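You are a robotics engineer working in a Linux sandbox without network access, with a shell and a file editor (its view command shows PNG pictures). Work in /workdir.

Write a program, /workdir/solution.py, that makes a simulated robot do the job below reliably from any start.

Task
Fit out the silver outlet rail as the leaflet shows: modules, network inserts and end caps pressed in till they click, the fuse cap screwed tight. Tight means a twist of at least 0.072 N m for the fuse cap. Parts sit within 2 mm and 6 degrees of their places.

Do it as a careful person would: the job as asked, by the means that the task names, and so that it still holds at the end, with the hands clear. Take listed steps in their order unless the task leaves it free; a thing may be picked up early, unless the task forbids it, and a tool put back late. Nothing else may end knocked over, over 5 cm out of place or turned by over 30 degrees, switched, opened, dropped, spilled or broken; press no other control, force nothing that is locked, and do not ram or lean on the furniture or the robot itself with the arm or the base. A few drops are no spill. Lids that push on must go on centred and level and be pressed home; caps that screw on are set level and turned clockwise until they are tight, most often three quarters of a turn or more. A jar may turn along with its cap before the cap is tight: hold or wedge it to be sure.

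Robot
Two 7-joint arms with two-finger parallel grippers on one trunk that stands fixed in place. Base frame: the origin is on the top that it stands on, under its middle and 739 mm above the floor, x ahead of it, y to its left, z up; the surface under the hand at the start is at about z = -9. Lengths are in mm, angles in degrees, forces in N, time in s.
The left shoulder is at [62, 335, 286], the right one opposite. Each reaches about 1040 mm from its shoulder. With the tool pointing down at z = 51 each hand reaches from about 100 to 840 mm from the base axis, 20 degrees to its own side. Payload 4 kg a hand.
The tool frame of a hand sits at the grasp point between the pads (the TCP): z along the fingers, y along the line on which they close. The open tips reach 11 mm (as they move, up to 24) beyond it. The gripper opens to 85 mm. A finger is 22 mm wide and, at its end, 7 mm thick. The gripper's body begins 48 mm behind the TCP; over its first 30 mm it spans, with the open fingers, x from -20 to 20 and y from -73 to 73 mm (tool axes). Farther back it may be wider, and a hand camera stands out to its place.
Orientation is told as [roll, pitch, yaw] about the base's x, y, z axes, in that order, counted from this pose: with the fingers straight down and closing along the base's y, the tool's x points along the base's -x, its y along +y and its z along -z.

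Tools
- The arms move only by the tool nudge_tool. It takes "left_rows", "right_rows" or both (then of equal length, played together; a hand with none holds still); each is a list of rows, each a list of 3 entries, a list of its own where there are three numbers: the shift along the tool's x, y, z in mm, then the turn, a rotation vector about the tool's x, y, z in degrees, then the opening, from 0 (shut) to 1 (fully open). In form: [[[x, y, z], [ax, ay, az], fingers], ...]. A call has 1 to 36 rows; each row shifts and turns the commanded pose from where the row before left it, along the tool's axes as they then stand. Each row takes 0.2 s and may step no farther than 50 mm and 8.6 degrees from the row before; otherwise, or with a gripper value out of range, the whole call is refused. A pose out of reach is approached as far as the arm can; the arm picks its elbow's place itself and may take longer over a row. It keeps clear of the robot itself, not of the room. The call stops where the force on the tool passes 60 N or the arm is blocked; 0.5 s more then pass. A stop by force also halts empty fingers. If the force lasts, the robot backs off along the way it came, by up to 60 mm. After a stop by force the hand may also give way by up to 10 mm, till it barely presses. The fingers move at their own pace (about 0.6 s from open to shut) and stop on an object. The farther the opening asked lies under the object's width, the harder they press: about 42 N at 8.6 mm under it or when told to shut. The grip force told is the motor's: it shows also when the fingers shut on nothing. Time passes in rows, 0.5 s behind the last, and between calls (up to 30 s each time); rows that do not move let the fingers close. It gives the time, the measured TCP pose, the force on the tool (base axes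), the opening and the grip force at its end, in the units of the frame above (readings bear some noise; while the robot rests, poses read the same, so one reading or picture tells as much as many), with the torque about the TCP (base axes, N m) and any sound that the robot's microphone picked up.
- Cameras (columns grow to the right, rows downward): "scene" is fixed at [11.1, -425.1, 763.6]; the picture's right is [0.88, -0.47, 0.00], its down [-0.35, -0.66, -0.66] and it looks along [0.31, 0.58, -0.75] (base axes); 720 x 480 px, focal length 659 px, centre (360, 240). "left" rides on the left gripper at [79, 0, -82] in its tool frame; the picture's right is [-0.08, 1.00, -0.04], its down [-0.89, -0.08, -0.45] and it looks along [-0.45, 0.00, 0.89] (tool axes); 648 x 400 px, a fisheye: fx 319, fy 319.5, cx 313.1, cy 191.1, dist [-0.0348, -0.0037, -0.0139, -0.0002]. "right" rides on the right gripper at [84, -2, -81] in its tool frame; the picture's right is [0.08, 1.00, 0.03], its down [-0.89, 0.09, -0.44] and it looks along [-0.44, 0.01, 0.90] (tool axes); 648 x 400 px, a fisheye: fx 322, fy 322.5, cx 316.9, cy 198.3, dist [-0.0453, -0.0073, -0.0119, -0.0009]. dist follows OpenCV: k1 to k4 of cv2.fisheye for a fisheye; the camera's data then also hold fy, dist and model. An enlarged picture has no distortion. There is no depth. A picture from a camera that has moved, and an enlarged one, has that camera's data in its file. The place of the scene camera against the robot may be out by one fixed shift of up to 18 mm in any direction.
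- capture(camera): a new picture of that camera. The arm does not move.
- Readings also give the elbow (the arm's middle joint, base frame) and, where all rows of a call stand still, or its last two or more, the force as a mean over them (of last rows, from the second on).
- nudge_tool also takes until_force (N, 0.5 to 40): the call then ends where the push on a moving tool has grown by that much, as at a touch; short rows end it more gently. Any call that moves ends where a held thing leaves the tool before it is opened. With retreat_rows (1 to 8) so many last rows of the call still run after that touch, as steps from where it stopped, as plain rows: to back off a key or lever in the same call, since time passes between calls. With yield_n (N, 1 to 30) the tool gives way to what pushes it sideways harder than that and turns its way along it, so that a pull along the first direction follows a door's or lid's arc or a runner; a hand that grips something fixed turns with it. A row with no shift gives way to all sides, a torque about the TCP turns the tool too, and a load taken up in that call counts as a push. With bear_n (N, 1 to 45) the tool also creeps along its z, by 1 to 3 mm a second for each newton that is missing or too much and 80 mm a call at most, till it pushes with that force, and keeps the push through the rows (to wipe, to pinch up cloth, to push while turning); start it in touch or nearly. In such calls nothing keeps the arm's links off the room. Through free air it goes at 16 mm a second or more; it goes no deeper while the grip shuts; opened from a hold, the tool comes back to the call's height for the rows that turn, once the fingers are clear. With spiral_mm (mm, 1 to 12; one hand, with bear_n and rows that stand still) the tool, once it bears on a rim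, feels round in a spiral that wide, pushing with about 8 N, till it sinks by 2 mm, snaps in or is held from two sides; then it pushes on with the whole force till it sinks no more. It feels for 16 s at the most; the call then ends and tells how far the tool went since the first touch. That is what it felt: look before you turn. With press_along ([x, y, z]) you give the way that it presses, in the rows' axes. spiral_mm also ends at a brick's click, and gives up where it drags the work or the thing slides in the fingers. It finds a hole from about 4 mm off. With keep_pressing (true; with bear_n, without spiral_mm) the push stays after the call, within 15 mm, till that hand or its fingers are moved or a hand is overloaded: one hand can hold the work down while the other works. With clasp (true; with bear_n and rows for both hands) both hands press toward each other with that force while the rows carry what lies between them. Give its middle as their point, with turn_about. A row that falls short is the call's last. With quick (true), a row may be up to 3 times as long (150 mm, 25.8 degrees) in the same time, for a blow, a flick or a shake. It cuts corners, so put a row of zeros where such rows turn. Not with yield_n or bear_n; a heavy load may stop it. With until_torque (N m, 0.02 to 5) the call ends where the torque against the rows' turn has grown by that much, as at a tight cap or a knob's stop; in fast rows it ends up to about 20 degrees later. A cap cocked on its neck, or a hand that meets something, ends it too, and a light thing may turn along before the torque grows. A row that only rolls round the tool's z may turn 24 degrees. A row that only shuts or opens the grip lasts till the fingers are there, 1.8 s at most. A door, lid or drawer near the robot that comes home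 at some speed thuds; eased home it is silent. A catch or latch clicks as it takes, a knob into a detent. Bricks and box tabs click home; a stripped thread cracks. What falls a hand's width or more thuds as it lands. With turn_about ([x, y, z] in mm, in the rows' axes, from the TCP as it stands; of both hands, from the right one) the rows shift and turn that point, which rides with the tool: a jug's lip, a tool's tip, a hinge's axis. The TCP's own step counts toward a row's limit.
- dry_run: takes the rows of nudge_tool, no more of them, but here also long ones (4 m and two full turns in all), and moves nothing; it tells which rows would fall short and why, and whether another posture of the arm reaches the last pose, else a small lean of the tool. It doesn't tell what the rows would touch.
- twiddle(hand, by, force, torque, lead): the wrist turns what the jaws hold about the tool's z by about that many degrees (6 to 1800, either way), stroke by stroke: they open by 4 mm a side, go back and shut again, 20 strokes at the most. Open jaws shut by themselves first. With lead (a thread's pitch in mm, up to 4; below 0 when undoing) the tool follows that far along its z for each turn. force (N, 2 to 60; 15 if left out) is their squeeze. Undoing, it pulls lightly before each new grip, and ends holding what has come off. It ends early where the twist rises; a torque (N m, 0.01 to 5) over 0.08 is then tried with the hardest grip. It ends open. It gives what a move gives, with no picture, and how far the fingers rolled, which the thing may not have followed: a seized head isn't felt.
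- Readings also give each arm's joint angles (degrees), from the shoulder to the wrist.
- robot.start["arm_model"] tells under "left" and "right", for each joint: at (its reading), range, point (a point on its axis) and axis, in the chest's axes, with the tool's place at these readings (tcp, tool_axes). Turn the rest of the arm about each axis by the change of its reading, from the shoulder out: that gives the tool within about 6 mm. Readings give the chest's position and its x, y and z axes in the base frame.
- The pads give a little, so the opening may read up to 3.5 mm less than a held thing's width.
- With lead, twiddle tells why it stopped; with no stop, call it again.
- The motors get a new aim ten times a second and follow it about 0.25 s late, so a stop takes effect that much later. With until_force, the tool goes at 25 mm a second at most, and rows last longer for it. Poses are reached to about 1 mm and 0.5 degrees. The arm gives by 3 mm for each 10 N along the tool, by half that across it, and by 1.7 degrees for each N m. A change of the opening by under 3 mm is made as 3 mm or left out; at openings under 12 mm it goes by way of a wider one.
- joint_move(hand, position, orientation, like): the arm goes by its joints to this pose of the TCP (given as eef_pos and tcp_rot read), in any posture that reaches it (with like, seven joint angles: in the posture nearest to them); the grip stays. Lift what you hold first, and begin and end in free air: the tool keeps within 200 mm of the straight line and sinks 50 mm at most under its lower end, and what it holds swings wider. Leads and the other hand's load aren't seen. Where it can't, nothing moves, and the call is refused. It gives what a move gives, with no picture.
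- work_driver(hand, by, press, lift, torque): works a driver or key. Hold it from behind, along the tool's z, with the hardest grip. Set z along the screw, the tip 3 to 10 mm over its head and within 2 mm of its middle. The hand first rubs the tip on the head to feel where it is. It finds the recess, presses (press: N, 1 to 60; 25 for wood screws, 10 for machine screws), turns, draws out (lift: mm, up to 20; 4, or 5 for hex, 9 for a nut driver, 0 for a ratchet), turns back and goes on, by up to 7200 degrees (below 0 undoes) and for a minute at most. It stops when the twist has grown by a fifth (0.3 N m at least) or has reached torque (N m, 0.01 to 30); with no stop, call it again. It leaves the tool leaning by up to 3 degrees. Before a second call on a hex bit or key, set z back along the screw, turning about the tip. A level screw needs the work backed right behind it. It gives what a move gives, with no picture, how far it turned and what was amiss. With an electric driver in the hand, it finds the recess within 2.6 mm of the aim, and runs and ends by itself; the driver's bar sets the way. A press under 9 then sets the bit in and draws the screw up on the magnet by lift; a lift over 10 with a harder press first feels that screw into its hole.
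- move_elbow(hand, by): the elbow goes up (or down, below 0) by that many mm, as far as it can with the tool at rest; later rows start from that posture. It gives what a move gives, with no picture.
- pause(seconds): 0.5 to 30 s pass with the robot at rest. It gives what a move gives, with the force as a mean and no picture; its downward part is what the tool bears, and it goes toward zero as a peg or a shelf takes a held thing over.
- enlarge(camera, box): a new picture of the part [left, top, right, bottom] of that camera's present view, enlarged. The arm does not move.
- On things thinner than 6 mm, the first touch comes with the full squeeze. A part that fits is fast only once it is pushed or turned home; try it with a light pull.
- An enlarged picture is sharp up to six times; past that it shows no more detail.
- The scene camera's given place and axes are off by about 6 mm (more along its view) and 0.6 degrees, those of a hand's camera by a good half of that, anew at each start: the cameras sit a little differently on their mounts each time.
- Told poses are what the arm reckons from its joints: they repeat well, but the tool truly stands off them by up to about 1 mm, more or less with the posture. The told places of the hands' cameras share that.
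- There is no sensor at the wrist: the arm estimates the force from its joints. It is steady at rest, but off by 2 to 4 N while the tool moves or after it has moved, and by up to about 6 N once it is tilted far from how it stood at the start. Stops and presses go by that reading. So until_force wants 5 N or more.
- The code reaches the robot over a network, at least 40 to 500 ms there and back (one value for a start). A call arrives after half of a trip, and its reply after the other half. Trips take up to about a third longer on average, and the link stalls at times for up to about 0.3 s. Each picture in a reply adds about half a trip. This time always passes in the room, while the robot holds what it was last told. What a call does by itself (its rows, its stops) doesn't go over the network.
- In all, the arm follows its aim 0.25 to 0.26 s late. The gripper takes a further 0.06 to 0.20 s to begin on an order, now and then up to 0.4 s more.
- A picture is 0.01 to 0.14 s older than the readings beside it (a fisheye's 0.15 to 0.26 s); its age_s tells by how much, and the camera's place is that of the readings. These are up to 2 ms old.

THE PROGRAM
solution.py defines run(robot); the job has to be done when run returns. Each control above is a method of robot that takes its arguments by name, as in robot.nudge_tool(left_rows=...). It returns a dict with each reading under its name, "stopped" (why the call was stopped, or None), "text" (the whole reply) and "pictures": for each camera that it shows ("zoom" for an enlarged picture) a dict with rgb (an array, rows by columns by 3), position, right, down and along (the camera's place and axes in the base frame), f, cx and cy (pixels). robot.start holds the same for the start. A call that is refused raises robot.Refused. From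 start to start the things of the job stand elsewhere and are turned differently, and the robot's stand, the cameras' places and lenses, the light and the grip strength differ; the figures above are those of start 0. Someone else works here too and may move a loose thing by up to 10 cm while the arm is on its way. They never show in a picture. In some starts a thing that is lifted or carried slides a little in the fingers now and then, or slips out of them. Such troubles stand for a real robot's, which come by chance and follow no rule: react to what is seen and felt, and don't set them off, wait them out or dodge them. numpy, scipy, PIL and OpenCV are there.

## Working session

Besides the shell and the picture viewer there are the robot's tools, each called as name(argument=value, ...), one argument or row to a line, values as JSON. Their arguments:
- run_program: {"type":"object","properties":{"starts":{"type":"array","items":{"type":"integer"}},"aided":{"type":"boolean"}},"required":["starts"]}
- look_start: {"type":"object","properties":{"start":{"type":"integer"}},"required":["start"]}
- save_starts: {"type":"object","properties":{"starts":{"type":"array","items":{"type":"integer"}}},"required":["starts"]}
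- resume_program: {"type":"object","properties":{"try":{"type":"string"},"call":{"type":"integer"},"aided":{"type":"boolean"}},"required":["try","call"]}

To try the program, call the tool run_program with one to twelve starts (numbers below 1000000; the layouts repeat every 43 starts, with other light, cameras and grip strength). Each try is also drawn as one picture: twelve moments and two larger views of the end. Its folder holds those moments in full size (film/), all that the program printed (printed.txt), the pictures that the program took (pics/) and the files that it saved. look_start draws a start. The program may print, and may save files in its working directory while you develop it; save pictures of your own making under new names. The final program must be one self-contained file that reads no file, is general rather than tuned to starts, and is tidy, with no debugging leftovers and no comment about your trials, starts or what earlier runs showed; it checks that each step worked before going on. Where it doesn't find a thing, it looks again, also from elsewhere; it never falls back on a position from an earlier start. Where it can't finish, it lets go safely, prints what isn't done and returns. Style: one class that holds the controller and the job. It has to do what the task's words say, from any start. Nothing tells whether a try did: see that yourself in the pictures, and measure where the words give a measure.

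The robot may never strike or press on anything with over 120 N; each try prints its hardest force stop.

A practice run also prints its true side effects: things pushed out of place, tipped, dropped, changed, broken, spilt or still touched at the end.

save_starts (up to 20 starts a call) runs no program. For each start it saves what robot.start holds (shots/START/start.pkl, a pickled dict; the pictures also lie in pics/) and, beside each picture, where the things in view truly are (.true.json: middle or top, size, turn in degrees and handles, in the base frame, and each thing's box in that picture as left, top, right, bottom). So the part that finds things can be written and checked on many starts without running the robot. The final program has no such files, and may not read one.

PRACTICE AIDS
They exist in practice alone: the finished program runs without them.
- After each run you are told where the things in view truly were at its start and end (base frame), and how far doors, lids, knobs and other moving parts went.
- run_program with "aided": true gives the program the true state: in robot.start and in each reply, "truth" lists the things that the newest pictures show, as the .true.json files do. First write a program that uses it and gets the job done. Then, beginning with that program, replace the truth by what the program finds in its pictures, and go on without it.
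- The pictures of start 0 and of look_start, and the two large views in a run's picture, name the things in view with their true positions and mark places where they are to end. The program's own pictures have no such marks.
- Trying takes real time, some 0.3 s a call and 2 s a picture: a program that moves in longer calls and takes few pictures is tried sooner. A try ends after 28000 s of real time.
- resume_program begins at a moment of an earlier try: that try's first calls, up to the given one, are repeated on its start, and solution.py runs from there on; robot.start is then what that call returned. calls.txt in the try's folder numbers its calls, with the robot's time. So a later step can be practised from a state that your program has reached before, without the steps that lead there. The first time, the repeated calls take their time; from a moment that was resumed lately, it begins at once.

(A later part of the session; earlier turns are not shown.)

```bash
cd /workdir && cat src/a_geometry.py src/b_shapes.py src/d_arm.py src/e_room.py src/f_holds.py
```

```text
"""Fits out the outlet rail: eight modules, the fuse cap, two network inserts and two end caps."""
import contextlib
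import itertools
from types import SimpleNamespace as Record

import cv2
import numpy as np
from scipy.optimize import linear_sum_assignment
from scipy.spatial import ConvexHull
from scipy.spatial.distance import cdist
from scipy.spatial.transform import Rotation

# ---------------------------------------------------------------------------------------------
# Poses are 4 x 4 matrices in the base frame. Lengths are in mm, angles in degrees.
# ---------------------------------------------------------------------------------------------

X, Y, Z = np.eye(3)
DOWN = np.diag([-1.0, 1.0, -1.0])
CORNERS = np.array(list(itertools.product((-1, 1), repeat=3)))


def unit(vector):
    return vector / (np.linalg.norm(vector, axis=-1, keepdims=True) + 1e-12)


def turn(vector):
    """The rotation matrix of a rotation vector."""
    return cv2.Rodrigues(np.radians(vector))[0]


def turn_of(matrix):
    """The rotation vector of a rotation matrix."""
    return Rotation.from_matrix(matrix).as_rotvec(degrees=True)


def angle_between(a, b):
    return float(np.degrees(np.arccos(np.clip(unit(a) @ unit(b), -1, 1))))


def heading(vector):
    return float(np.degrees(np.arctan2(vector[1], vector[0])))


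def align(a, b):
    """The smallest rotation that takes direction a to direction b."""
    return turn(unit(np.cross(a, b)) * angle_between(a, b))


def frame(place=(0, 0, 0), axes=np.eye(3)):
    pose = np.eye(4)
    pose[:3, :3], pose[:3, 3] = axes, place
    return pose


def inverse(pose):
    return frame(-pose[:3, 3] @ pose[:3, :3], pose[:3, :3].T)


def yawed(angle):
    return frame(axes=turn(Z * angle))


def shifted(pose, shift):
    return frame(pose[:3, 3] + shift, pose[:3, :3])


def apply(pose, points):
    return np.asarray(points) @ pose[:3, :3].T + pose[:3, 3]


def within(pose, points):
    return (np.asarray(points) - pose[:3, 3]) @ pose[:3, :3]


def apart(a, b):
    """The distance and the angle between two poses."""
    cosine = (np.trace(a[:3, :3].T @ b[:3, :3]) - 1) / 2
    return float(np.linalg.norm(a[:3, 3] - b[:3, 3])), float(np.degrees(np.arccos(np.clip(cosine, -1, 1))))


def tool_axes(yaw, tilt=0.0):
    """Fingers down, then leant about the closing line; a positive tilt raises the camera."""
    return turn(Z * yaw) @ DOWN @ turn(Y * tilt)


def box(low, high, pose=np.eye(4)):
    """A box as the pose of its middle and its half sizes."""
    low, high = np.asarray(low, float), np.asarray(high, float)
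    return pose @ frame((low + high) / 2), np.abs(high - low) / 2


def placed(boxes, pose):
    return [(pose @ middle, half) for middle, half in boxes]


def distance_to(boxes, points):
    """Each point's distance from the nearest box, below zero inside one."""
    poses, halves = (np.array(column, np.float32) for column in zip(*boxes))
    axes = poses[:, :3, :3].transpose(2, 0, 1)
    local = axes @ np.float32(points).reshape(-1, 3).T - (axes * poses[:, :3, 3]).sum(2, keepdims=True)
    out = np.abs(local) - halves.T[..., None]
    gaps = np.sqrt(np.square(np.maximum(out, 0)).sum(0)) + np.minimum(out.max(0), 0)
    return gaps.min(0).reshape(np.shape(points)[:-1])


def hidden(boxes, points, eye, grow=0.0):
    """Which points have a box between them and the eye."""
    covered = np.zeros(len(points), bool)
    for middle, half in boxes:
        start = within(middle, eye)
        way = within(middle, points) - start + 1e-9
        one, other = (-half - grow - start) / way, (half + grow - start) / way
        enters, leaves = np.minimum(one, other).max(1), np.maximum(one, other).min(1)
        covered |= (enters < leaves) & (enters < 1) & (leaves > 0)
    return covered


def least_gaps(ones, others, shifts, enough=6.0):
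    """For each shift of some boxes, their least gap from other boxes: below zero where they overlap."""
    a, b = np.array([one[0] for one in ones])[:, None], np.array([other[0] for other in others])[None]
    half_a, half_b = np.array([one[1] for one in ones])[:, None], np.array([other[1] for other in others])[None]
    axes_a, axes_b = np.broadcast_arrays(a[..., :3, :3].swapaxes(2, 3), b[..., :3, :3].swapaxes(2, 3))
    crossed = np.cross(axes_a[:, :, :, None], axes_b[:, :, None]).reshape(len(ones), len(others), 9, 3)
    tests = np.concatenate([axes_a, axes_b, unit(crossed + 1e-5)], 2).swapaxes(2, 3)
    spans = (half_a[:, :, None] @ np.abs(axes_a @ tests) + half_b[:, :, None] @ np.abs(axes_b @ tests))[:, :, 0]
    mean = shifts.mean(0)
    offsets = (((a - b)[:, :, None, :3, 3] + mean) @ tests)[:, :, 0]
    near = (np.abs(offsets) - spans).max(2) < enough + np.linalg.norm(shifts - mean, axis=1).max()
    gaps = np.abs((shifts - mean) @ tests[near] + offsets[near][:, None]) - spans[near][:, None]
    return gaps.max(2).min(0, initial=enough)


def lowest(boxes):
    return min(middle[2, 3] - np.abs(middle[2, :3]) @ half for middle, half in boxes)


def highest(boxes):
    return max(middle[2, 3] + np.abs(middle[2, :3]) @ half for middle, half in boxes)


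def poses_between(a, b, step, swing):
    """Evenly spaced poses that lead from one pose to another."""
    spin = turn_of(a[:3, :3].T @ b[:3, :3])
    count = int(max(apart(a, b)[0] / step, np.linalg.norm(spin) / swing)) + 1
    return [frame(a[:3, 3] + (b - a)[:3, 3] * share, a[:3, :3] @ turn(spin * share))
            for share in np.arange(1, count + 1) / count]

# ---------------------------------------------------------------------------------------------
# The kit's shapes, at size 1. A part stands on z = 0 as it does in the rail, x along the rail.
# ---------------------------------------------------------------------------------------------

HUES = {'red': (4, 11), 'rocker': (15, 13), 'orange': (25, 15), 'brass': (42, 14), 'yellow': (49, 14),
        'green': (130, 25), 'teal': (183, 18), 'blue': (222, 18)}
SHADES = {'white': (0.6, 1.5), 'silver': (0.3, 1.5), 'grey': (0.05, 0.35), 'black': (-2.0, -0.3)}
COLOURS = [*HUES, *SHADES]
DARK = ('black', 'grey', 'fuse cap')
BOARD_TINT = np.float32([1.06, 1, 1])
PITCHES = {'black': 30, 'grey': 30, 'white': 45, 'red': 45, 'green': 30, 'yellow': 30, 'teal': 45}
BAYS = [(-135, 30), (-105, 30), (-67.5, 45), (-22.5, 45), (22.5, 45), (60, 30), (90, 30), (127.5, 45)]
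TONGUES = (-161.8, 161.8)
RAIL_ON_BOARD = np.array([0.0, -75.0, 0.0])
PLAN_ON_LEAFLET, PLAN_SCALE = np.array([134.0, 44.5, 0.0]), 0.357
BOARD_THICKNESS, RAIL_HEIGHT, MODULE_HEIGHT, MODULE_BODY = 6.0, 34.0, 33.0, 22.3


def oblong(width, depth, x=0.0, y=0.0):
    return np.array([[1, 1], [-1, 1], [-1, -1], [1, -1]]) * [width / 2, depth / 2] + [x, y]


def disc(diameter, x=0.0, y=0.0):
    angles = np.linspace(0, 2 * np.pi, 24, endpoint=False)
    return np.stack([np.cos(angles), np.sin(angles)], 1) * diameter / 2 + [x, y]


def make_shape(solids, marks=(), spacing=2.5):
    """Sample points along a thing's edges and on its faces, and the boxes that it fills.

    A solid is (colour, lower outline, its height, upper outline, its height). A mark is an
    opening or a print on a face: (colour, outline, height, 1 if it looks up or else -1).
    A silver top is known to be brighter than what lies beside it.
    """
    edges, faces, boxes, cores = [], [], [], []

    def ring(outline, height):
        return np.column_stack([outline, np.full(len(outline), height)])

    def steps(length):
        count = max(1, round(length / spacing))
        return (np.arange(count) + 0.5) / count

    def add_edge(a, b, one, other, smooth=False, bright=0):
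        length, tangent = np.linalg.norm(b - a), unit(b - a)
        rest = [*tangent, *one, *other, *np.cross(Z, tangent) * bright, smooth, length / len(steps(length))]
        edges.extend([*(a + (b - a) * t), *rest] for t in steps(length))

    def inside(outline, point):
        return cv2.pointPolygonTest(np.float32(outline), (float(point[0]), float(point[1])), True)

    def add_face(colour, outline, height, normal, skipped):
        low, size = outline.min(0), np.ptp(outline, axis=0)
        for u, v in itertools.product(steps(size[0]), steps(size[1])):
            point = low + size * [u, v]
            if inside(outline, point) > 0.8 and all(
                    inside(mark[1], point) < -0.8 for mark in skipped if abs(mark[2] - height) < 1):
                faces.append([*point, height, *normal, COLOURS.index(colour)])

    for colour, lower, foot, upper, top in solids:
        low, high = ring(lower, foot), ring(upper, top)
        sides = unit(np.cross(np.roll(low, -1, 0) - low, high - low))
        for i, side in enumerate(sides):
            j = (i + 1) % len(sides)
            add_edge(low[i], low[j], side, -Z)
            add_edge(high[i], high[j], side, Z, bright=colour == 'silver')
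            if top - foot > 3.5:
                add_edge(low[i], high[i], side, sides[i - 1], len(sides) > 4)
                for u, v in itertools.product(steps(np.linalg.norm(low[j] - low[i])), steps(top - foot)):
                    point = low[i] + (low[j] - low[i]) * u + (high[i] - low[i]) * v
                    faces.append([*point, *side, COLOURS.index(colour)])
        add_face(colour, lower, foot, -Z, marks)
        add_face(colour, upper, top, Z, marks)
        corners = np.vstack([low, high])
        boxes.append(box(corners.min(0), corners.max(0)))
        narrow = np.minimum(np.ptp(low, axis=0), np.ptp(high, axis=0))[:2] / 2
        for share in ([1, 1],) if len(sides) == 4 else ([0.92, 0.38], [0.7, 0.7], [0.38, 0.92]):
            cores.append((boxes[-1][0], np.append(narrow * share, boxes[-1][1][2])))
    for index, (colour, outline, height, facing) in enumerate(marks):
        corners = ring(outline, height)
        for a, b in zip(corners, np.roll(corners, -1, 0)):
            add_edge(a, b, Z * facing, Z * facing, bright=-(colour == 'silver'))
        if colour:
            add_face(colour, outline, height, Z * facing, marks[index + 1:])

    edges, faces = np.array(edges, float), np.array(faces, float)
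    faces = faces[distance_to(cores, faces[:, :3] + faces[:, 3:6] * 0.6) > 0]
    low, high = edges[:, :3].min(0), edges[:, :3].max(0)
    return Record(points=edges[:, :3], tangents=edges[:, 3:6], normals=edges[:, 6:12].reshape(-1, 2, 3),
                  bright=edges[:, 12:15], smooth=edges[:, 15] > 0, lengths=edges[:, 16], spots=faces[:, :3],
                  facing=faces[:, 3:6], colours=faces[:, 6].astype(int), boxes=boxes, cores=cores,
                  patch=spacing ** 2, round=len(solids[0][1]) > 4, middle=(low + high) / 2,
                  radius=float(np.linalg.norm(high - low)) / 2,
                  corners=np.vstack([ring(*pair) for solid in solids for pair in (solid[1:3], solid[3:5])]))


def prism(colour, outline, foot, top):
    return colour, outline, foot, outline, top


def tapered(colour, width, depth, chamfer, top):
    """A block with chamfered lower edges."""
    return [(colour, oblong(width - 2 * chamfer, depth - 2 * chamfer), 0, oblong(width, depth), chamfer),
            prism(colour, oblong(width, depth), chamfer, top)]


def part_shape(kind):
    """An end cap, an insert, the fuse cap, or the module of that colour."""
    if kind == 'end cap':
        return make_shape([prism('blue', oblong(17.8, 51.7), 0, 41)], [(None, oblong(9.6, 38.4), 0, -1)])
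    if kind == 'insert':
        port = [('black', oblong(12, 13), 21.5, 1), (None, oblong(7.5, 2.6), 21.5, 1)]
        return make_shape(tapered('orange', 15, 17, 1.2, 21.5), port, 1.8)
    if kind == 'fuse cap':
        return make_shape([prism('brass', disc(9.1), 0, 11.7), prism('black', disc(23), 11.7, 26.7)], (), 2)
    solids = tapered(kind, PITCHES[kind] - 4.8, 43.3, 1.85, MODULE_BODY)
    solids.append(prism(kind, oblong(PITCHES[kind] - 0.8, 51.7), MODULE_BODY, MODULE_HEIGHT))
    if kind == 'black':
        solids.append(prism('rocker', oblong(14, 26), MODULE_HEIGHT, 36))
    marks = {'black': [], 'grey': [(None, disc(10.4))], 'white': [(None, disc(37.8))], 'red': [('red', disc(37.8))],
             'green': [(None, oblong(13.7, 6.2, 0, y)) for y in (-10.35, 10.35)], 'yellow': [(None, oblong(7.9, 17.6))],
             'teal': [(None, oblong(15.8, 17.7, 0, y)) for y in (-11.5, 11.5)]}[kind]
    return make_shape(solids, [(colour, outline, MODULE_HEIGHT, 1) for colour, outline in marks])


def rail_shape(y=0.0, beside=(), spacing=3.5):
    """The rail with its bays and the two tongues that take the end caps."""
    solids = [prism('silver', oblong(303.8, 51.4, 0, y), 0, RAIL_HEIGHT), *beside]
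    for x in TONGUES:
        solids += [prism('silver', oblong(8, 36, x, y), 3, 23.1),
                   ('silver', oblong(8, 36, x, y), 23.1, oblong(5.6, 33.6, x, y), 24.3)]
    bays = [('silver', oblong(pitch - 3.8, 44.6, x, y), RAIL_HEIGHT, 1) for x, pitch in BAYS]
    return make_shape(solids, bays, spacing)


def board_shape():
    """The board, whose top is at z = 0, with the rail on it."""
    return rail_shape(RAIL_ON_BOARD[1], [prism('grey', oblong(540, 260), -BOARD_THICKNESS, 0)], 9)


def board_boxes():
    """The board itself, the fuse cap's stand and the rail's two holders."""
    spans = [([-270, -130, -BOARD_THICKNESS], [270, 130, 0]), ([107, 82, 0], [143, 118, 12])]
    return [box(*span) for span in spans + [([110 * side, -112, 0], [182 * side, -38, 12]) for side in (-1, 1)]]


def leaflet_shape():
    """The sheet's lowest row of panels, from the middle of its lower edge, with the rail as seen from above."""
    prints = [oblong(134.3, 88, x, 51) for x in (-134.3, 134.3)] + [oblong(122, 18.4, *PLAN_ON_LEAFLET[:2])]
    return make_shape([prism('white', oblong(420, 95, 0, 47.5), -3, 0)], [(None, outline, 0, 1) for outline in prints], 8)


def enlarged(boxes, factor):
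    return [(frame(middle[:3, 3] * factor), half * factor) for middle, half in boxes]


def scaled(shape, factor):
    larger = Record(**vars(shape))
    for name in ('points', 'lengths', 'spots', 'middle', 'radius', 'corners'):
        setattr(larger, name, getattr(shape, name) * factor)
    larger.boxes, larger.cores = enlarged(shape.boxes, factor), enlarged(shape.cores, factor)
    return larger


def joined(shape, additions):
    """A shape with others added to it, each at its place."""
    whole = Record(**vars(shape))
    for other, place in additions:
        for name in ('points', 'tangents', 'normals', 'bright', 'smooth', 'lengths', 'spots', 'facing', 'colours'):
            added = getattr(other, name) + place if name in ('points', 'spots') else getattr(other, name)
            setattr(whole, name, np.concatenate([getattr(whole, name), added]))
        whole.boxes = whole.boxes + placed(other.boxes, frame(place))
        whole.cores = whole.cores + placed(other.cores, frame(place))
    return whole


def seats_for(order, scale):
    """The leaflet's steps: the kind of part, its place on the rail, and the heights above that place
    at which it enters and at which it stands by itself."""
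    top = RAIL_HEIGHT + MODULE_HEIGHT - MODULE_BODY
< truncated lines 328-354 >
def differing(shape, a, b):
    """The distance and the angle between two poses of a part, which is alike when turned half round."""
    angle = angle_between(a[:3, 2], b[:3, 2]) if shape.round else min(
        apart(a @ yawed(yaw), b)[1] for yaw in (0, 180))
    return float(np.linalg.norm(apply(a, shape.middle) - apply(b, shape.middle))), angle

# ---------------------------------------------------------------------------------------------
# The arms. Joint angles come as rows of seven, many postures at a time.
# ---------------------------------------------------------------------------------------------

MIRROR = {'left': np.array([1, 1, 1]), 'right': np.array([1, -1, 1])}
OTHER = {'left': 'right', 'right': 'left'}
SENSES = {'left': np.array([-1, 1, 1, 1, 1, 1, 1]), 'right': np.array([1, 1, -1, 1, -1, 1, -1])}
JOINT_RANGE = np.array([175, 126, 175, 145, 175, 117, 175])
JOINT_COST = np.array([1, 1, 1, 1, 0.6, 0.6, 0.2])
JOINT_RESERVE = np.array([7, 7, 7, 3, 7, 5, 7])
SHOULDER = np.array([60.0, 330.0, 285.8])
UPPER_ARM, FOREARM, HAND, ELBOW_RADIUS = 420.8, 314.3, 309.5, 85.0
LINKS = [(Z, [0, 5.4, 0]), (Y, [0, 6.4, UPPER_ARM / 2]), (Z, [0, -6.4, UPPER_ARM / 2]), (Y, [0, -6.4, FOREARM]),
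         (Z, [0, 0, 0]), (Y, [0, 0, 0]), (Z, [0, 0, HAND])]
HALF_TURN = np.diag([-1.0, -1.0, 1.0])
WIDEST = 85.0
GIVE = np.array([0.15, 0.15, 0.3])


def tip_reach(opening):
    """How far the fingertips stand out beyond the TCP."""
    return np.sqrt(57.5 ** 2 - (opening / 2 - 5.7) ** 2) - 33


def gripper_boxes(opening):
    """A hand in its tool frame: the two pads, the fingers behind them, the body and the camera."""
    tip, half = tip_reach(opening), opening / 2
    fingers = [(11, half, half + 7.5, tip, tip - 38), (14, half - 2, half + 24, tip - 33, tip - 48),
               (20, half - 12, half + 33, tip - 44, -92)]
    return [box([-x, side * inner, front], [x, side * outer, back])
            for x, inner, outer, front, back in fingers for side in (-1, 1)] + [
        box([-30, -38, -62], [30, 38, -100]), box([-38, -38, -100], [38, 38, -300]),
        box([-56, -15, -85], [-32, 15, -123]), box([60, -24, -76], [105, 24, -122]),
        box([38, -47, -143], [82, 47, -167])]


def spins(axis, angles):
    cross, angles = np.cross(np.eye(3), axis), np.radians(angles)[:, None, None]
    return np.eye(3) + np.sin(angles) * cross + (1 - np.cos(angles)) * (cross @ cross)


def arm_chain(hand, joints):
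    """For each posture, the joints' places and axes and the tool's pose."""
    place, axes = np.tile(SHOULDER * MIRROR[hand], (len(joints), 1)), np.eye(3)
    pivots, hinges = [], []
    for (axis, link), angles in zip(LINKS, (joints * SENSES[hand]).T):
        axes = axes @ spins(axis, angles)
        pivots.append(place)
        hinges.append(axes @ axis)
        place = place + axes @ (link * MIRROR[hand])
    tools = np.tile(np.eye(4), (len(joints), 1, 1))
    tools[:, :3, :3], tools[:, :3, 3] = axes @ HALF_TURN, place
    return np.stack(pivots, 1), np.stack(hinges, 1) * SENSES[hand][:, None], tools


def follow(hand, joints, pose):
    """The postures that reach a nearby pose with the least joint motion, and which of them do."""
    for _ in range(3):
        pivots, hinges, tools = arm_chain(hand, joints)
        miss = np.hstack([(pose - tools)[:, :3, 3] / 300,
                          Rotation.from_matrix(pose[:3, :3] @ tools[:, :3, :3].swapaxes(1, 2)).as_rotvec()])
        rates = np.concatenate([np.cross(hinges, tools[:, None, :3, 3] - pivots) / 300, hinges], 2)
        step = rates @ np.linalg.solve(rates.swapaxes(1, 2) @ rates + 1e-4 * np.eye(6), miss[..., None])
        joints = joints + np.degrees(step[..., 0]).clip(-25, 25)
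    return joints, np.abs(miss).max(1) < 0.005


def postures_for(hand, pose):
    """Postures that about reach a pose, with the elbow all around its circle."""
    wrist = pose[:3, 3] - HAND * pose[:3, 2] - SHOULDER * MIRROR[hand]
    span = np.linalg.norm(wrist)
    if not 245 < span < 715:
        return np.zeros((0, 7))
    bend = np.degrees(np.arccos((span ** 2 - UPPER_ARM ** 2 - FOREARM ** 2) / (2 * UPPER_ARM * FOREARM)))
    rise = np.degrees(np.arccos((span ** 2 + UPPER_ARM ** 2 - FOREARM ** 2) / (2 * UPPER_ARM * span)))
    aim = turn(Z * np.degrees(np.arctan2(wrist[1], wrist[0]))) @ turn(Y * angle_between(Z, wrist))
    upper = aim @ spins(Z, np.arange(-105, 106, 10)) @ turn(Y * -rise)
    rest = (upper @ turn(Y * bend)).swapaxes(1, 2) @ pose[:3, :3] @ HALF_TURN

    def both_ways(matrices):
        angles = Rotation.from_matrix(matrices).as_euler('ZYZ', degrees=True)
        return angles, (angles * [1, -1, 1] + [360, 180, 360]) % 360 - 180

    return np.vstack([np.column_stack([shoulder, np.full(len(upper), bend), hand_end])
                      for shoulder in both_ways(upper) for hand_end in both_ways(rest)]) * SENSES[hand]


def leeway(hand, joints, obstacles, carried):
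    """For each posture, what there is to spare around the arm and the hand, in the joints and in the tool's lean.

    carried is the boxes that ride with the tool. The figures are scaled to be about as worrying
    as so many mm at the elbow.
    """
    pivots, _, tools = arm_chain(hand, joints)
    shoulder, elbow, wrist, tip = pivots[:, 1], pivots[:, 3], pivots[:, 4], tools[:, :3, 3]
    balls = [(elbow, ELBOW_RADIUS), (wrist, 72)]
    balls += [(shoulder + (elbow - shoulder) * share, 68) for share in (0.4, 0.55, 0.7, 0.85)]
    balls += [(elbow + (wrist - elbow) * share, 64) for share in (0.2, 0.35, 0.5, 0.65, 0.8)]
    balls += [(wrist + (tip - wrist) * share, 55) for share in (0.2, 0.4, 0.6)]
    corners = np.vstack([apply(middle, CORNERS * half) for middle, half in carried])
    corners = corners @ tools[:, :3, :3].swapaxes(1, 2) + tip[:, None]
    centres, radii = zip(*balls)
    return np.column_stack([(distance_to(obstacles, np.stack(centres, 1)) - radii).min(1),
                            8 * distance_to(obstacles, corners).min(1),
                            3 * (JOINT_RANGE - JOINT_RESERVE - np.abs(joints)).min(1), 3 * (joints[:, 3] - 25),
                            300 * (-tools[:, 2, 2] - 0.4)])


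def elbow_range(hand, joints, obstacles):
    """A test of which postures an arm can get to from this one, since the shelf may pen its elbow in."""
    cells = np.mgrid[-180:181:3, -180:181:3].reshape(2, -1).T
    elbows = arm_chain(hand, np.pad(cells, [(0, 0), (0, 5)]))[0][:, 3]
    free = distance_to(obstacles, elbows) > ELBOW_RADIUS + 4
    free &= (np.abs(cells) < (JOINT_RANGE - JOINT_RESERVE)[:2]).all(1)
    labels = cv2.connectedComponents(np.uint8(free).reshape(121, 121), connectivity=4)[1]
    pen = labels == labels.flat[np.argmin(np.linalg.norm(cells - joints[:2], axis=1) + 1000 * ~free)]
    pen, bent_back = cv2.dilate(np.uint8(pen), np.ones((3, 3))) > 0, not pen[:, 60:].any()

    def attainable(postures):
        inside = pen[tuple(np.round(postures[:, :2] / 3 + 60).astype(int).T)]
        return inside & (postures[:, 2] * joints[2] > 0) if bent_back else inside

    return attainable


def track(hand, joints, poses, gauge):
    """Of postures about at the first pose, those that can go on through the rest, and their leeway."""
    starts, spare = None, np.full(len(joints), 1e3)
    for pose in [poses[0]] + [step for a, b in itertools.pairwise(poses) for step in poses_between(a, b, 40, 10)]:
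        if len(joints) == 0:
            return joints, spare
        joints, reached = follow(hand, joints, pose)
        spare = np.minimum(spare, gauge(joints))
        good = reached & (spare >= 0)
        starts, joints, spare = (joints if starts is None else starts)[good], joints[good], spare[good]
    return starts, spare


def arm_boxes(hand, joints, opening):
    """The boxes that an arm fills in one posture."""
    pivots, _, tools = arm_chain(hand, joints[None])
    boxes = placed(gripper_boxes(opening), tools[0])
    for start, end, radius in ((pivots[0, 1], pivots[0, 3], 55), (pivots[0, 3], pivots[0, 4], 48)):
        boxes.append(box([-radius] * 3, [radius, radius, np.linalg.norm(end - start) + radius],
                         frame(start, align(Z, end - start))))
    return boxes


def find_way(start, goals, is_free, random, rounds):
    """Postures with free straight lines between them, from start to one of the goals, or None.

    Where no single line does, two trees of postures grow toward each other.
    """
    def open_line(a, b):
        line = np.linspace(a, b, int(np.abs(a - b).max() / 2.5) + 2)
        return is_free(line[::6]).all() and is_free(line).all()

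    def branch(tree, index):
        return [] if index < 0 else branch(tree, tree.parents[index]) + [tree.nodes[index]]

    def straightened(way):
        if len(way) < 3:
            return way
        ahead = next(index for index in range(len(way) - 1, 0, -1) if index == 1 or open_line(way[0], way[index]))
        return way[:1] + straightened(way[ahead:])

    for goal in goals:
        if open_line(start, goal):
            return [start, goal]
    trees = [Record(nodes=nodes, parents=[-1] * len(nodes)) for nodes in (start[None], goals)]
    for tree, other in [trees, trees[::-1]] * rounds:
        aims = np.vstack([random.choice(other.nodes, 10), random.uniform(-JOINT_RANGE, JOINT_RANGE, (20, 7))])
        aims[:, 3] = np.abs(aims[:, 3])
        nearest = cdist(aims * JOINT_COST, tree.nodes * JOINT_COST).argmin(1)
        lines = np.linspace(tree.nodes[nearest], tree.nodes[nearest] + 36 * unit(aims - tree.nodes[nearest]), 8)[1:]
        grown = is_free(lines.reshape(-1, 7)).reshape(7, -1).all(0)
        if grown.any():
            spans = cdist(lines[-1, grown] * JOINT_COST, other.nodes * JOINT_COST)
            ours, theirs = np.add(np.unravel_index(spans.argmin(), spans.shape), [len(tree.nodes), 0])
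            tree.nodes, tree.parents = np.vstack([tree.nodes, lines[-1, grown]]), [*tree.parents, *nearest[grown]]
            if open_line(tree.nodes[ours], other.nodes[theirs]):
                way = branch(tree, ours) + branch(other, theirs)[::-1]
                return straightened(way if tree is trees[0] else way[::-1])
    return None

def fixtures(bench):
    """The bench, its walls, its shelf and brackets, the shirt beside the board, and the robot's stand.

    The bench's frame lies on its top, under the board's middle.
    """
    spans = [([-1500, -1200, -200], [900, 400, -1]), ([-1500, -41, 705], [900, 400, 800]),
             ([690, -900, 0], [900, 900, 1200]), ([-1500, 395, 0], [900, 600, 1200]),
             ([305, -160, 0], [580, 170, 60]), ([335, -120, 0], [560, 140, 145])]
    slope = bench @ frame([0, 20, 705], turn(X * -26))
    brackets = [box([x - 35, 0, 0], [x + 35, 460, 150], slope) for x in (-520, 520)]
    stand = [box([-20, -20, 0], [20, 20, 900]), box([-95, -55, 0], [95, 55, 130]), box([-40, -50, 770], [120, 50, 950])]
    stand += [box((SHOULDER - [50, 50, 290]) * side, (SHOULDER + [50, 50, 45]) * side) for side in MIRROR.values()]
    return [box(low, high, bench) for low, high in spans] + brackets + stand

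# ---------------------------------------------------------------------------------------------
# Holds. A hold is a pair of a part's faces and the tool's axes in the part's frame.
# ---------------------------------------------------------------------------------------------

PAD_WIDTH, LEAST_GAP, LETTING_GO = 22.0, 1.3, 6.0
LEANS = (0, 10, 20, 30, 35, 40, 45, 50, 55, 60, 70, 80)


def holds_of(kind, shape):
    """The holds that a part offers. The switch is never taken by its rocker."""
    blocks = [(middle[:3, 3], half) for middle, half in shape.boxes if half[2] > 4]
    if shape.round:
        faces = [(blocks[1][0], blocks[1][1] * [0.45, 1, 1], 1)]
    else:
        faces = [(centre, half, axis) for centre, half in blocks for axis in (0, 1)]
    if kind != 'black':
        faces.append((shape.middle, np.append(blocks[0][1][:2], shape.middle[2]), 2))
    holds = []
    for (centre, half, axis), spin, quarter, lean, sense in itertools.product(
            faces, range(0, 180, 30) if shape.round else [0], range(0, 360, 90), LEANS, (-1, 1)):
        closing = np.eye(3)[axis]
        along = turn(closing * (quarter + lean)) @ np.roll(closing, 1)
        axes = turn(Z * spin) @ np.column_stack([np.cross(sense * closing, along), sense * closing, along])
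        holds.append(Record(face=frame(centre, turn(Z * spin)), extent=half * (1 - closing), width=2 * half[axis],
                            axes=axes, wider=[other for other in shape.boxes if other[1][axis] > half[axis] + 0.5],
                            places=None))
    return holds


def spread_out(hold):
    """Works out where the TCP may be in a hold, how much of the part the pads then touch, and how poor that is."""
    def lattice(margin):
        counts = (hold.extent > 0) * np.round((hold.extent + margin) / 1.5)
        return apply(hold.face, 1.5 * np.mgrid[tuple(slice(-count, count + 1) for count in counts)].reshape(3, -1).T)

    if hold.places is None:
        aside, _, along = hold.axes.T
        face, tips = lattice(-0.75), lattice(5)
        tips = tips[(np.abs((tips - hold.face[:3, 3]) @ aside) < 16) & (tips @ along < (face @ along).min() + 30)]
        touching = np.abs(face @ aside - (tips @ aside)[:, None]) < PAD_WIDTH / 2
        touching = touching * np.clip(((tips @ along)[:, None] - face @ along) / 1.5 + 0.5, 0, 1)
        areas, places = touching.sum(1) * 1.5 ** 2, tips - along * tip_reach(hold.width)
        good = areas > 50
        if hold.wider:
            good &= least_gaps(placed(gripper_boxes(hold.width), frame(axes=hold.axes)), hold.wider, places) > 2
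        hold.places, hold.areas = places[good], areas[good]
        hold.levers = np.linalg.norm((touching[good] @ face[:, :2]), axis=1) / touching[good].sum(1)
        hold.costs = 150 / hold.areas + 0.08 * hold.levers + 0.02 * np.abs((tips[good] - hold.face[:3, 3]) @ aside)
    return len(hold.places) > 0


def lean_cost(axes):
    """How awkward it is to work with the tool's axes so; a camera that hangs low sees poorly."""
    lean = angle_between(axes[:, 2], -Z)
    return np.inf if lean > 63 or abs(axes[2, 1]) > 0.4 else lean / 50 + max(0.0, -axes[2, 0]) / 2


def way_up(tool):
    """The upward direction in which open fingers pass a part's sides."""
    return unit(Z - tool[2, 1] * tool[:3, 1])


def descent(tool, height=40.0):
    return [shifted(tool, way_up(tool) * height), tool]


def room_for(tool, shifts, openings, things):
    """For each shift of a tool's pose, the hand's least gap from things as it comes down to there."""
    hand = [(middle, half + (2.5 if index > 1 else 0)) for opening in openings
            for index, (middle, half) in enumerate(gripper_boxes(opening))]
    return np.min([least_gaps(placed(hand, tool), things, shifts + way_up(tool) * lift) for lift in (0, 12)], 0)


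def tightness(gaps):
    return np.where(gaps < LEAST_GAP, np.inf, 2 / np.clip(gaps, LEAST_GAP, 4) - 0.5)
```

```bash
cd /workdir && sed -n 178,213p src/b_shapes.py; cat src/m_controller.py src/o_planning.py
```

```text
    """The leaflet's steps: the kind of part, its place on the rail, and the heights above that place
    at which it enters and at which it stands by itself."""
    top = RAIL_HEIGHT + MODULE_HEIGHT - MODULE_BODY
    along = {kind: x for kind, (x, _) in zip(order, BAYS)}
    steps = [(kind, [x, 0, RAIL_HEIGHT - MODULE_BODY], MODULE_BODY, 9) for kind, (x, _) in zip(order, BAYS)]
    steps.append(('fuse cap', [along['grey'], 0, top - 11.7], 11.7, 5))
    steps += [('insert', [along['teal'], y, top - 13.5], 13.5, 7.5) for y in (-11.5, 11.5)]
    steps += [('end cap', [x, 0, 3], 21.3, 9) for x in TONGUES]
    return [Record(kind=kind, place=np.multiply(place, scale), entry=entry * scale, stand=stand * scale, done=False)
            for kind, place, entry, stand in steps]


def resting_poses(shape):
    """A part as it rests over the origin: upright, on either side, and upside down."""
    planes = ConvexHull(shape.corners - shape.middle).equations
    poses = []
    for down in (-Z, X, Y, Z):
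        plane = planes[np.argmax(planes[:, :3] @ down / -planes[:, 3])]
        axes = DOWN if down[2] > 0 else align(plane[:3], -Z)
        poses.append(frame(-plane[3] * Z - axes @ shape.middle, axes))
    return poses


def look_alikes(shape, pose):
    """A pose of a part, and those in which it has nearly the same outline."""
    sides = np.ptp(shape.corners, axis=0)
    squarish = not shape.round and abs(sides[0] / sides[1] - 1) < 0.2
    return [pose @ frame(shape.middle, flip @ turn(Z * yaw)) @ frame(-shape.middle)
            for yaw in ((0, 90) if squarish else (0,)) for flip in (np.eye(3), DOWN)]


def differing(shape, a, b):
    """The distance and the angle between two poses of a part, which is alike when turned half round."""
    angle = angle_between(a[:3, 2], b[:3, 2]) if shape.round else min(
        apart(a @ yawed(yaw), b)[1] for yaw in (0, 180))
    return float(np.linalg.norm(apply(a, shape.middle) - apply(b, shape.middle))), angle

class Setback(Exception):
    """A step did not work out."""


class Refusal(Setback):
    """The robot would not take a command."""


class RailFitter:
    def __init__(self, robot):
        self.robot, self.state = robot, robot.start
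        self.random = np.random.default_rng(0)
        self.asked = dict.fromkeys(MIRROR, WIDEST)
        self.load = {hand: [] for hand in MIRROR}
        self.room, self.attainable, self.ceiling = [], {}, 100.0
        self.parked = set()
        self.mounts = {camera: np.eye(4) for camera in ('scene', 'left', 'right')}
        self.brackets = {hand: inverse(self.tool(hand)) @ make_view(robot.start['pictures'][hand]).told
                         for hand in MIRROR}
        self.greys = {}
        self.board = self.rail = self.bare_rail = self.scale = None
        self.seats, self.parts = [], []
        self.failures, self.doubted, self.shunned = [], [], []

    # ----- The controller -----

    def tool(self, hand):
        axes = Rotation.from_euler('xyz', self.state[f'{hand}_tcp_rot'], degrees=True).as_matrix() @ DOWN
        return frame(self.state[f'{hand}_eef_pos'], axes)

    def joints(self, hand):
        return np.array(self.state[f'{hand}_joint angles'], float)

    def opening(self, hand):
        return self.state[f'{hand}_opening']

    def force(self, hand):
        return np.array(self.state[f'{hand}_contact_force'], float)

    def arm(self, hand):
        return arm_boxes(hand, self.joints(hand), self.opening(hand))

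    def carried(self, hand):
        return gripper_boxes(self.opening(hand)) + self.load[hand]

    def hands(self):
        """The hands, the one that is at work first."""
        return sorted(MIRROR, key=lambda hand: hand in self.parked)

    def command(self, control, **arguments):
        try:
            self.state = {**self.state, **getattr(self.robot, control)(**arguments)}
        except self.robot.Refused as refusal:
            raise Refusal(f'{control} was refused: {refusal}') from refusal
        for hand in MIRROR:
            if self.load[hand] and ('left the tool' in self.state['text'] or self.opening(hand) < self.asked[hand] + 2):
                self.load[hand] = []
                raise Setback('it slipped out of the fingers')
        return self.state['stopped']

    def play(self, hand, rows, **options):
        """Sends rows of a shift and a turn each. Tells why the robot stopped early, if it did."""
        rows = [[list(map(float, shift)), list(map(float, spin)), float(self.asked[hand] / WIDEST)]
                for shift, spin in rows]
        for first in range(0, len(rows), 36):
            if self.command('nudge_tool', **{f'{hand}_rows': rows[first:first + 36]}, **options):
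                break
        return self.state['stopped']

    def steer(self, hand, poses, step=35.0, **options):
        """Moves the tool in straight lines through poses."""
        here, rows = self.tool(hand), []
        for pose in poses:
            for ahead in poses_between(here, pose, step, 8.0):
                change, here = inverse(here) @ ahead, ahead
                rows.append((change[:3, 3], turn_of(change[:3, :3])))
        return self.play(hand, rows, **options)

    def stay(self, hand, rows=1, **options):
        return self.play(hand, [(np.zeros(3), np.zeros(3))] * rows, **options)

    def set_fingers(self, hand, opening):
        self.asked[hand] = float(np.clip(opening, 0, WIDEST))
        self.stay(hand)

    def move(self, hand, poses, step=35.0):
        """A move that is meant to go through."""
        stopped = self.steer(hand, poses, step)
        for _ in range(4):
            if max(apart(self.tool(hand), poses[-1])) > 2.5 and (not stopped or 'left the tool' in stopped):
                stopped = self.steer(hand, poses[-1:], step)
        if max(apart(self.tool(hand), poses[-1])) > 4.5:
            raise Setback(f'the {hand} hand did not arrive: {stopped}')

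    def feel(self, hand, pose, step=5.0):
        """Moves to a pose unless something is touched on the way. Tells how far short it ends."""
        self.steer(hand, [pose], step, until_force=9)
        return apart(self.tool(hand), pose)[0]

    def settle(self, hand, pose, point):
        """Makes up the last fraction of a mm by which a point that rides with the tool is off to the side."""
        for _ in range(5):
            error = (apply(pose, point) - apply(self.tool(hand), point)) * [1, 1, 0]
            if np.linalg.norm(error) > 0.45:
                self.steer(hand, [shifted(self.tool(hand), 0.8 * error)] * 2)

    def sink(self, hand, height, step=2.0):
        """Goes straight down to a height unless something is touched on the way. Tells how far short it ends."""
        return self.feel(hand, shifted(self.tool(hand), Z * (height - self.tool(hand)[2, 3])), step)

    def bear(self, hand, force, **options):
        """Pushes straight down."""
        self.stay(hand, 7, bear_n=force, press_along=(-self.tool(hand)[2, :3]).tolist(), **options)

    def relax(self, hand):
        """Takes back the push that the arm's give has stored."""
        if np.linalg.norm(self.force(hand)) > 8:
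            self.play(hand, [(self.force(hand) @ self.tool(hand)[:3, :3] * GIVE / 2, np.zeros(3))] * 2)

    def heard_click(self):
        return any(line.startswith('heard') and ('snap' in line or 'click' in line)
                   for line in self.state['text'].splitlines())

    def raised(self, pose, carried):
        """The pose lifted as far as needed to pass over everything on the board."""
        return shifted(pose, Z * max(0.0, self.ceiling - lowest(placed(carried, pose))))

    def withdraw(self, hand):
        here = self.tool(hand)
        rise = (self.raised(here, self.carried(hand)) - here)[2, 3]
        if rise > 1:
            self.move(hand, [shifted(here, way_up(here) * rise)], 15)

    def gauge(self, hand, obstacles, carried):
        """A function that tells the leeway of postures. An arm that stands too close may draw away."""
        start = self.joints(hand)
        owed = np.minimum(leeway(hand, start[None], obstacles, carried), 0) - 3

        def spare(joints):
            least = np.minimum(owed + 0.5 * np.abs(joints - start)[:, :6].max(1, keepdims=True), 0)
            return (leeway(hand, joints, obstacles, carried) - least).min(1)

        return spare

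    def postures(self, hand, poses, carried):
        """The postures in which an arm can go through poses, the handiest first."""
        joints = postures_for(hand, poses[0])
        joints, spare = track(hand, joints[self.attainable[hand](joints)], poses, self.gauge(hand, self.room, carried))
        effort = np.abs(joints - self.joints(hand)) @ JOINT_COST
        return joints[np.argsort(effort + 600 * (joints[:, [1, 5]] < 0).sum(1) - 3 * spare.clip(0, 30))]

    def travel(self, hand, poses):
        """Goes through free air to above the first pose, in a posture that also suits the later ones."""
        self.parked.discard(hand)
        carried, obstacles = self.carried(hand), self.room + self.arm(OTHER[hand])
        for _ in range(4):
            here = self.tool(hand)
            above = self.raised(here, carried)
            route = [above] + [self.raised(pose, carried) for pose in poses_between(above, poses[0], 34, 7.9)]
            spare = self.gauge(hand, obstacles, carried)
            if len(track(hand, self.joints(hand)[None], [here] + route + poses, spare)[0]):
                self.move(hand, route)
                return
            self.withdraw(hand)
            spare = self.gauge(hand, obstacles + [box([-900, -1200, -50], [1200, 1200, self.ceiling - 3])], carried)
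            self.swing(hand, self.postures(hand, route[-1:] + poses, carried), spare)
        raise Setback(f'the {hand} arm does not get there')

    def swing(self, hand, goals, spare):
        """Moves by the joints toward one of some postures, for as long as the arm keeps to the plan."""
        upright = (goals[:, [1, 5]] > 0).all(1)
        ways = (find_way(self.joints(hand), group, lambda joints: spare(joints) >= 0, self.random, rounds)
                for group, rounds in ((goals[upright], 60), (goals, 300)) if len(group))
        way = next(filter(None, ways), None)
        if not way:
            raise Setback(f'the {hand} arm finds no way')
        for a, b in itertools.pairwise(way):
            for joints in np.linspace(a, b, int(np.abs(b - a)[:6].max() / 45) + 2)[1:]:
                self.assume(hand, joints)
                if np.abs(self.joints(hand) - joints)[:4].max() > 12 and abs(joints[1]) > 15:
                    return

    def assume(self, hand, joints, halvings=2):
        """Goes to a posture, by halves if the whole way is refused."""
        pose = arm_chain(hand, joints[None])[2][0]
        angles = Rotation.from_matrix(pose[:3, :3] @ DOWN).as_euler('xyz', degrees=True)
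        try:
            stopped = self.command('joint_move', hand=hand, position=pose[:3, 3].tolist(),
                                   orientation=angles.tolist(), like=joints.tolist())
        except Refusal:
            if not halvings:
                raise
            for stage in ((self.joints(hand) + joints) / 2, joints):
                self.assume(hand, stage, halvings - 1)
        else:
            if stopped:
                raise Setback(f'the {hand} arm was stopped: {stopped}')

    def go_to_any(self, hand, poses, alone=False):
        """Goes to the first of some poses that the arm can get to; if alone, with the other arm parked."""
        reachable = (pose for pose in poses if len(self.postures(hand, [pose], self.carried(hand))))
        for pose in itertools.islice(reachable, 4):
            if alone:
                self.park(OTHER[hand])
            with contextlib.suppress(Setback):
                return self.travel(hand, [pose])
        raise Setback(f'the {hand} arm cannot get there')

    def park(self, hand):
        """Takes an arm off to its side of the bench."""
        if hand not in self.parked:
            side, here = -MIRROR[hand][1], self.tool(hand)
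            places = apply(self.board, [[side * x, y, z] for x in (510, 440, 370) for z in (230, 130)
                                        for y in (0, 100, 200, -150, 290)])
            turns = sorted((tool_axes(yaw) for yaw in range(0, 360, 30)), key=lambda axes: apart(frame(axes=axes), here)[1])
            self.go_to_any(hand, [frame(place, axes) for place in places for axes in turns])
            self.parked.add(hand)
    # ----- Planning -----

    def pick_costs(self, part, start, hold, memo):
        """For each place of a hold, what it costs to take a part that lies so, and the opening to come with."""
        key = start.tobytes(), id(hold)
        if key not in memo:
            tool, shifts = start @ frame(axes=hold.axes), hold.places @ start[:3, :3].T
            things, extras = self.things(part) + self.room, np.array([15, 9, 5.5])
            costs = np.array([tightness(room_for(tool, shifts, [hold.width, hold.width + extra], things)) + 8 / extra
                              for extra in extras])
            memo[key] = hold.costs + costs.min(0), hold.width + extras[costs.argmin(0)]
        return memo[key]

    def leave_costs(self, part, end, hold, seat):
        """For each place of a hold, what it costs to leave a part so, and whether the hold can press it home."""
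        tool, shifts = end @ frame(axes=hold.axes), hold.places @ end[:3, :3].T
        things, openings = self.things(part) + self.room, [hold.width - 2, hold.width + LETTING_GO]
        home = tightness(room_for(tool, shifts, openings, things))
        if not seat:
            return home, np.zeros(len(home), bool)
        firm = (hold.levers < 2.5) & (hold.areas > (0 if part.shape.round else 120)) & (tool[2, 2] < -0.98)
        home = np.where(firm, home, np.inf)
        short = 1.2 + tightness(room_for(tool, shifts + Z * (seat.stand - 1.5), openings, things))
        return np.minimum(home, short), home < short

    def effort(self, hand, take, leave, opening, memo):
        """How much trouble it is for an arm to come down to one pose and then to another."""
        sets = [self.joints(hand)[None]]
        for tool in (take, leave):
            key = hand, tool.round(1).tobytes()
            if key not in memo:
                memo[key] = self.postures(hand, descent(tool, 60), gripper_boxes(opening))
            if len(memo[key]) == 0:
                return np.inf
            sets.append(memo[key])
        there, onward = (cdist(a * JOINT_COST, b * JOINT_COST) for a, b in itertools.pairwise(sets))
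        changeover = 0.4 * (OTHER[hand] not in self.parked)
        return (there.T / 500 + onward / 200).min() + changeover + sum(1.5 / len(joints) for joints in sets[1:])

    def plan_carry(self, part, start, ends, seat, memo):
        """The best way to take a part from one pose to one of some others, or None."""
        options = [(lean_cost(start[:3, :3] @ hold.axes), hold) for hold in part.holds]
        options = [(cost + 1.3 * lean_cost(end[:3, :3] @ hold.axes), hold, end)
                   for cost, hold in options if cost < np.inf for end in ends]
        plans = [Record(cost=np.inf)]
        for cost, hold, end in sorted(options, key=lambda option: option[0]):
            if cost + 2.5 >= min(plan.cost for plan in plans) or len(plans) > 40:
                break
            if not spread_out(hold) or self.pick_costs(part, start, hold, memo)[0].min() == np.inf:
                continue
            taking, openings = self.pick_costs(part, start, hold, memo)
            leaving, presses = self.leave_costs(part, end, hold, seat)
            index = np.argmin(taking + leaving)
            grip, cost = frame(hold.places[index], hold.axes), cost + taking[index] + leaving[index]
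            for hand in MIRROR if cost < np.inf else ():
                total = cost + self.effort(hand, start @ grip, end @ grip, openings[index], memo)
                if total < np.inf:
                    plans.append(Record(cost=total + 1.5 * self.failures.count((hand, id(hold))), hand=hand, hold=hold,
                                        grip=grip, opening=openings[index], end=end, seat=seat, presses=presses[index]))
        return min(plans[1:], key=lambda plan: plan.cost, default=None)

    def free_rests(self, part, toward):
        """Poses in which a part could be set down, on level ground in the open, best near a point."""
        inner, outer = ([box([-270 - rim, -130 - rim, -9], [270 + rim, 130 + rim, 9])] for rim in (-38, 45))
        grid = np.mgrid[-420:301:15, -240:181:15, 0:1].reshape(3, -1).T
        points = apply(self.board, grid[(distance_to(inner, grid) < 0) | (distance_to(outer, grid) > 0)] * self.scale)
        points[:, 2] = self.ground(points)
        openness = distance_to(self.things(part)[1:] + self.room[1:] + self.shunned, points + Z * 8)
        merit = np.minimum(openness, 110) - np.linalg.norm(points - toward, axis=1) / 6
        spots = []
        for index in np.argsort(-merit):
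            if openness[index] > part.shape.radius + 14 and points[index, 0] > 110 and all(
                    np.linalg.norm(points[index] - spot) > 90 for spot in spots):
                spots.append(points[index])
        rests = resting_poses(part.shape)
        return [[shifted(yawed(yaw) @ rest, spot) for spot in spots[:7]
                 for yaw in sorted(range(0, 360, 30), key=lambda yaw: apart(yawed(yaw) @ rest, part.pose)[1])]
                for rest in (rests[:2] + rests[3:] if part.shape.round else rests)]

    def plan_seating(self, part, start, seat, memo):
        ends = [self.rail @ frame(seat.place) @ yawed(yaw) for yaw in range(0, 360, 45 if part.shape.round else 180)]
        return self.plan_carry(part, start, ends, seat, memo)

    def plan_detour(self, part, seat, memo):
        """A way to set a part down so that it can be fitted from there, or else at least somewhere in the open."""
        fallback = None
        for rests in self.free_rests(part, (part.pose[:3, 3] + apply(self.rail, seat.place)) / 2):
            for rest in rests:
                plan = self.plan_carry(part, part.pose, [rest], None, memo)
                if plan and (seat.kind != part.kind or self.plan_seating(part, rest, seat, memo)):
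                    return plan
                fallback = fallback or plan
        return fallback

    def next_carry(self, part, seat):
        """What to carry next, and how: the part to its seat, the part to a better place, or a neighbour away."""
        memo = {}
        plan = self.plan_seating(part, part.pose, seat, memo) or self.plan_detour(part, seat, memo)
        if plan:
            return part, plan
        loose = [other for other in self.parts if other.known and not other.seat and other is not part]
        for other in sorted(loose, key=lambda other: apart(other.pose, part.pose)[0]):
            plan = apart(other.pose, part.pose)[0] < 100 and self.plan_detour(other, seat, memo)
            if plan:
                return other, plan
        part.known = False
        raise Setback('no hand can take it')
```

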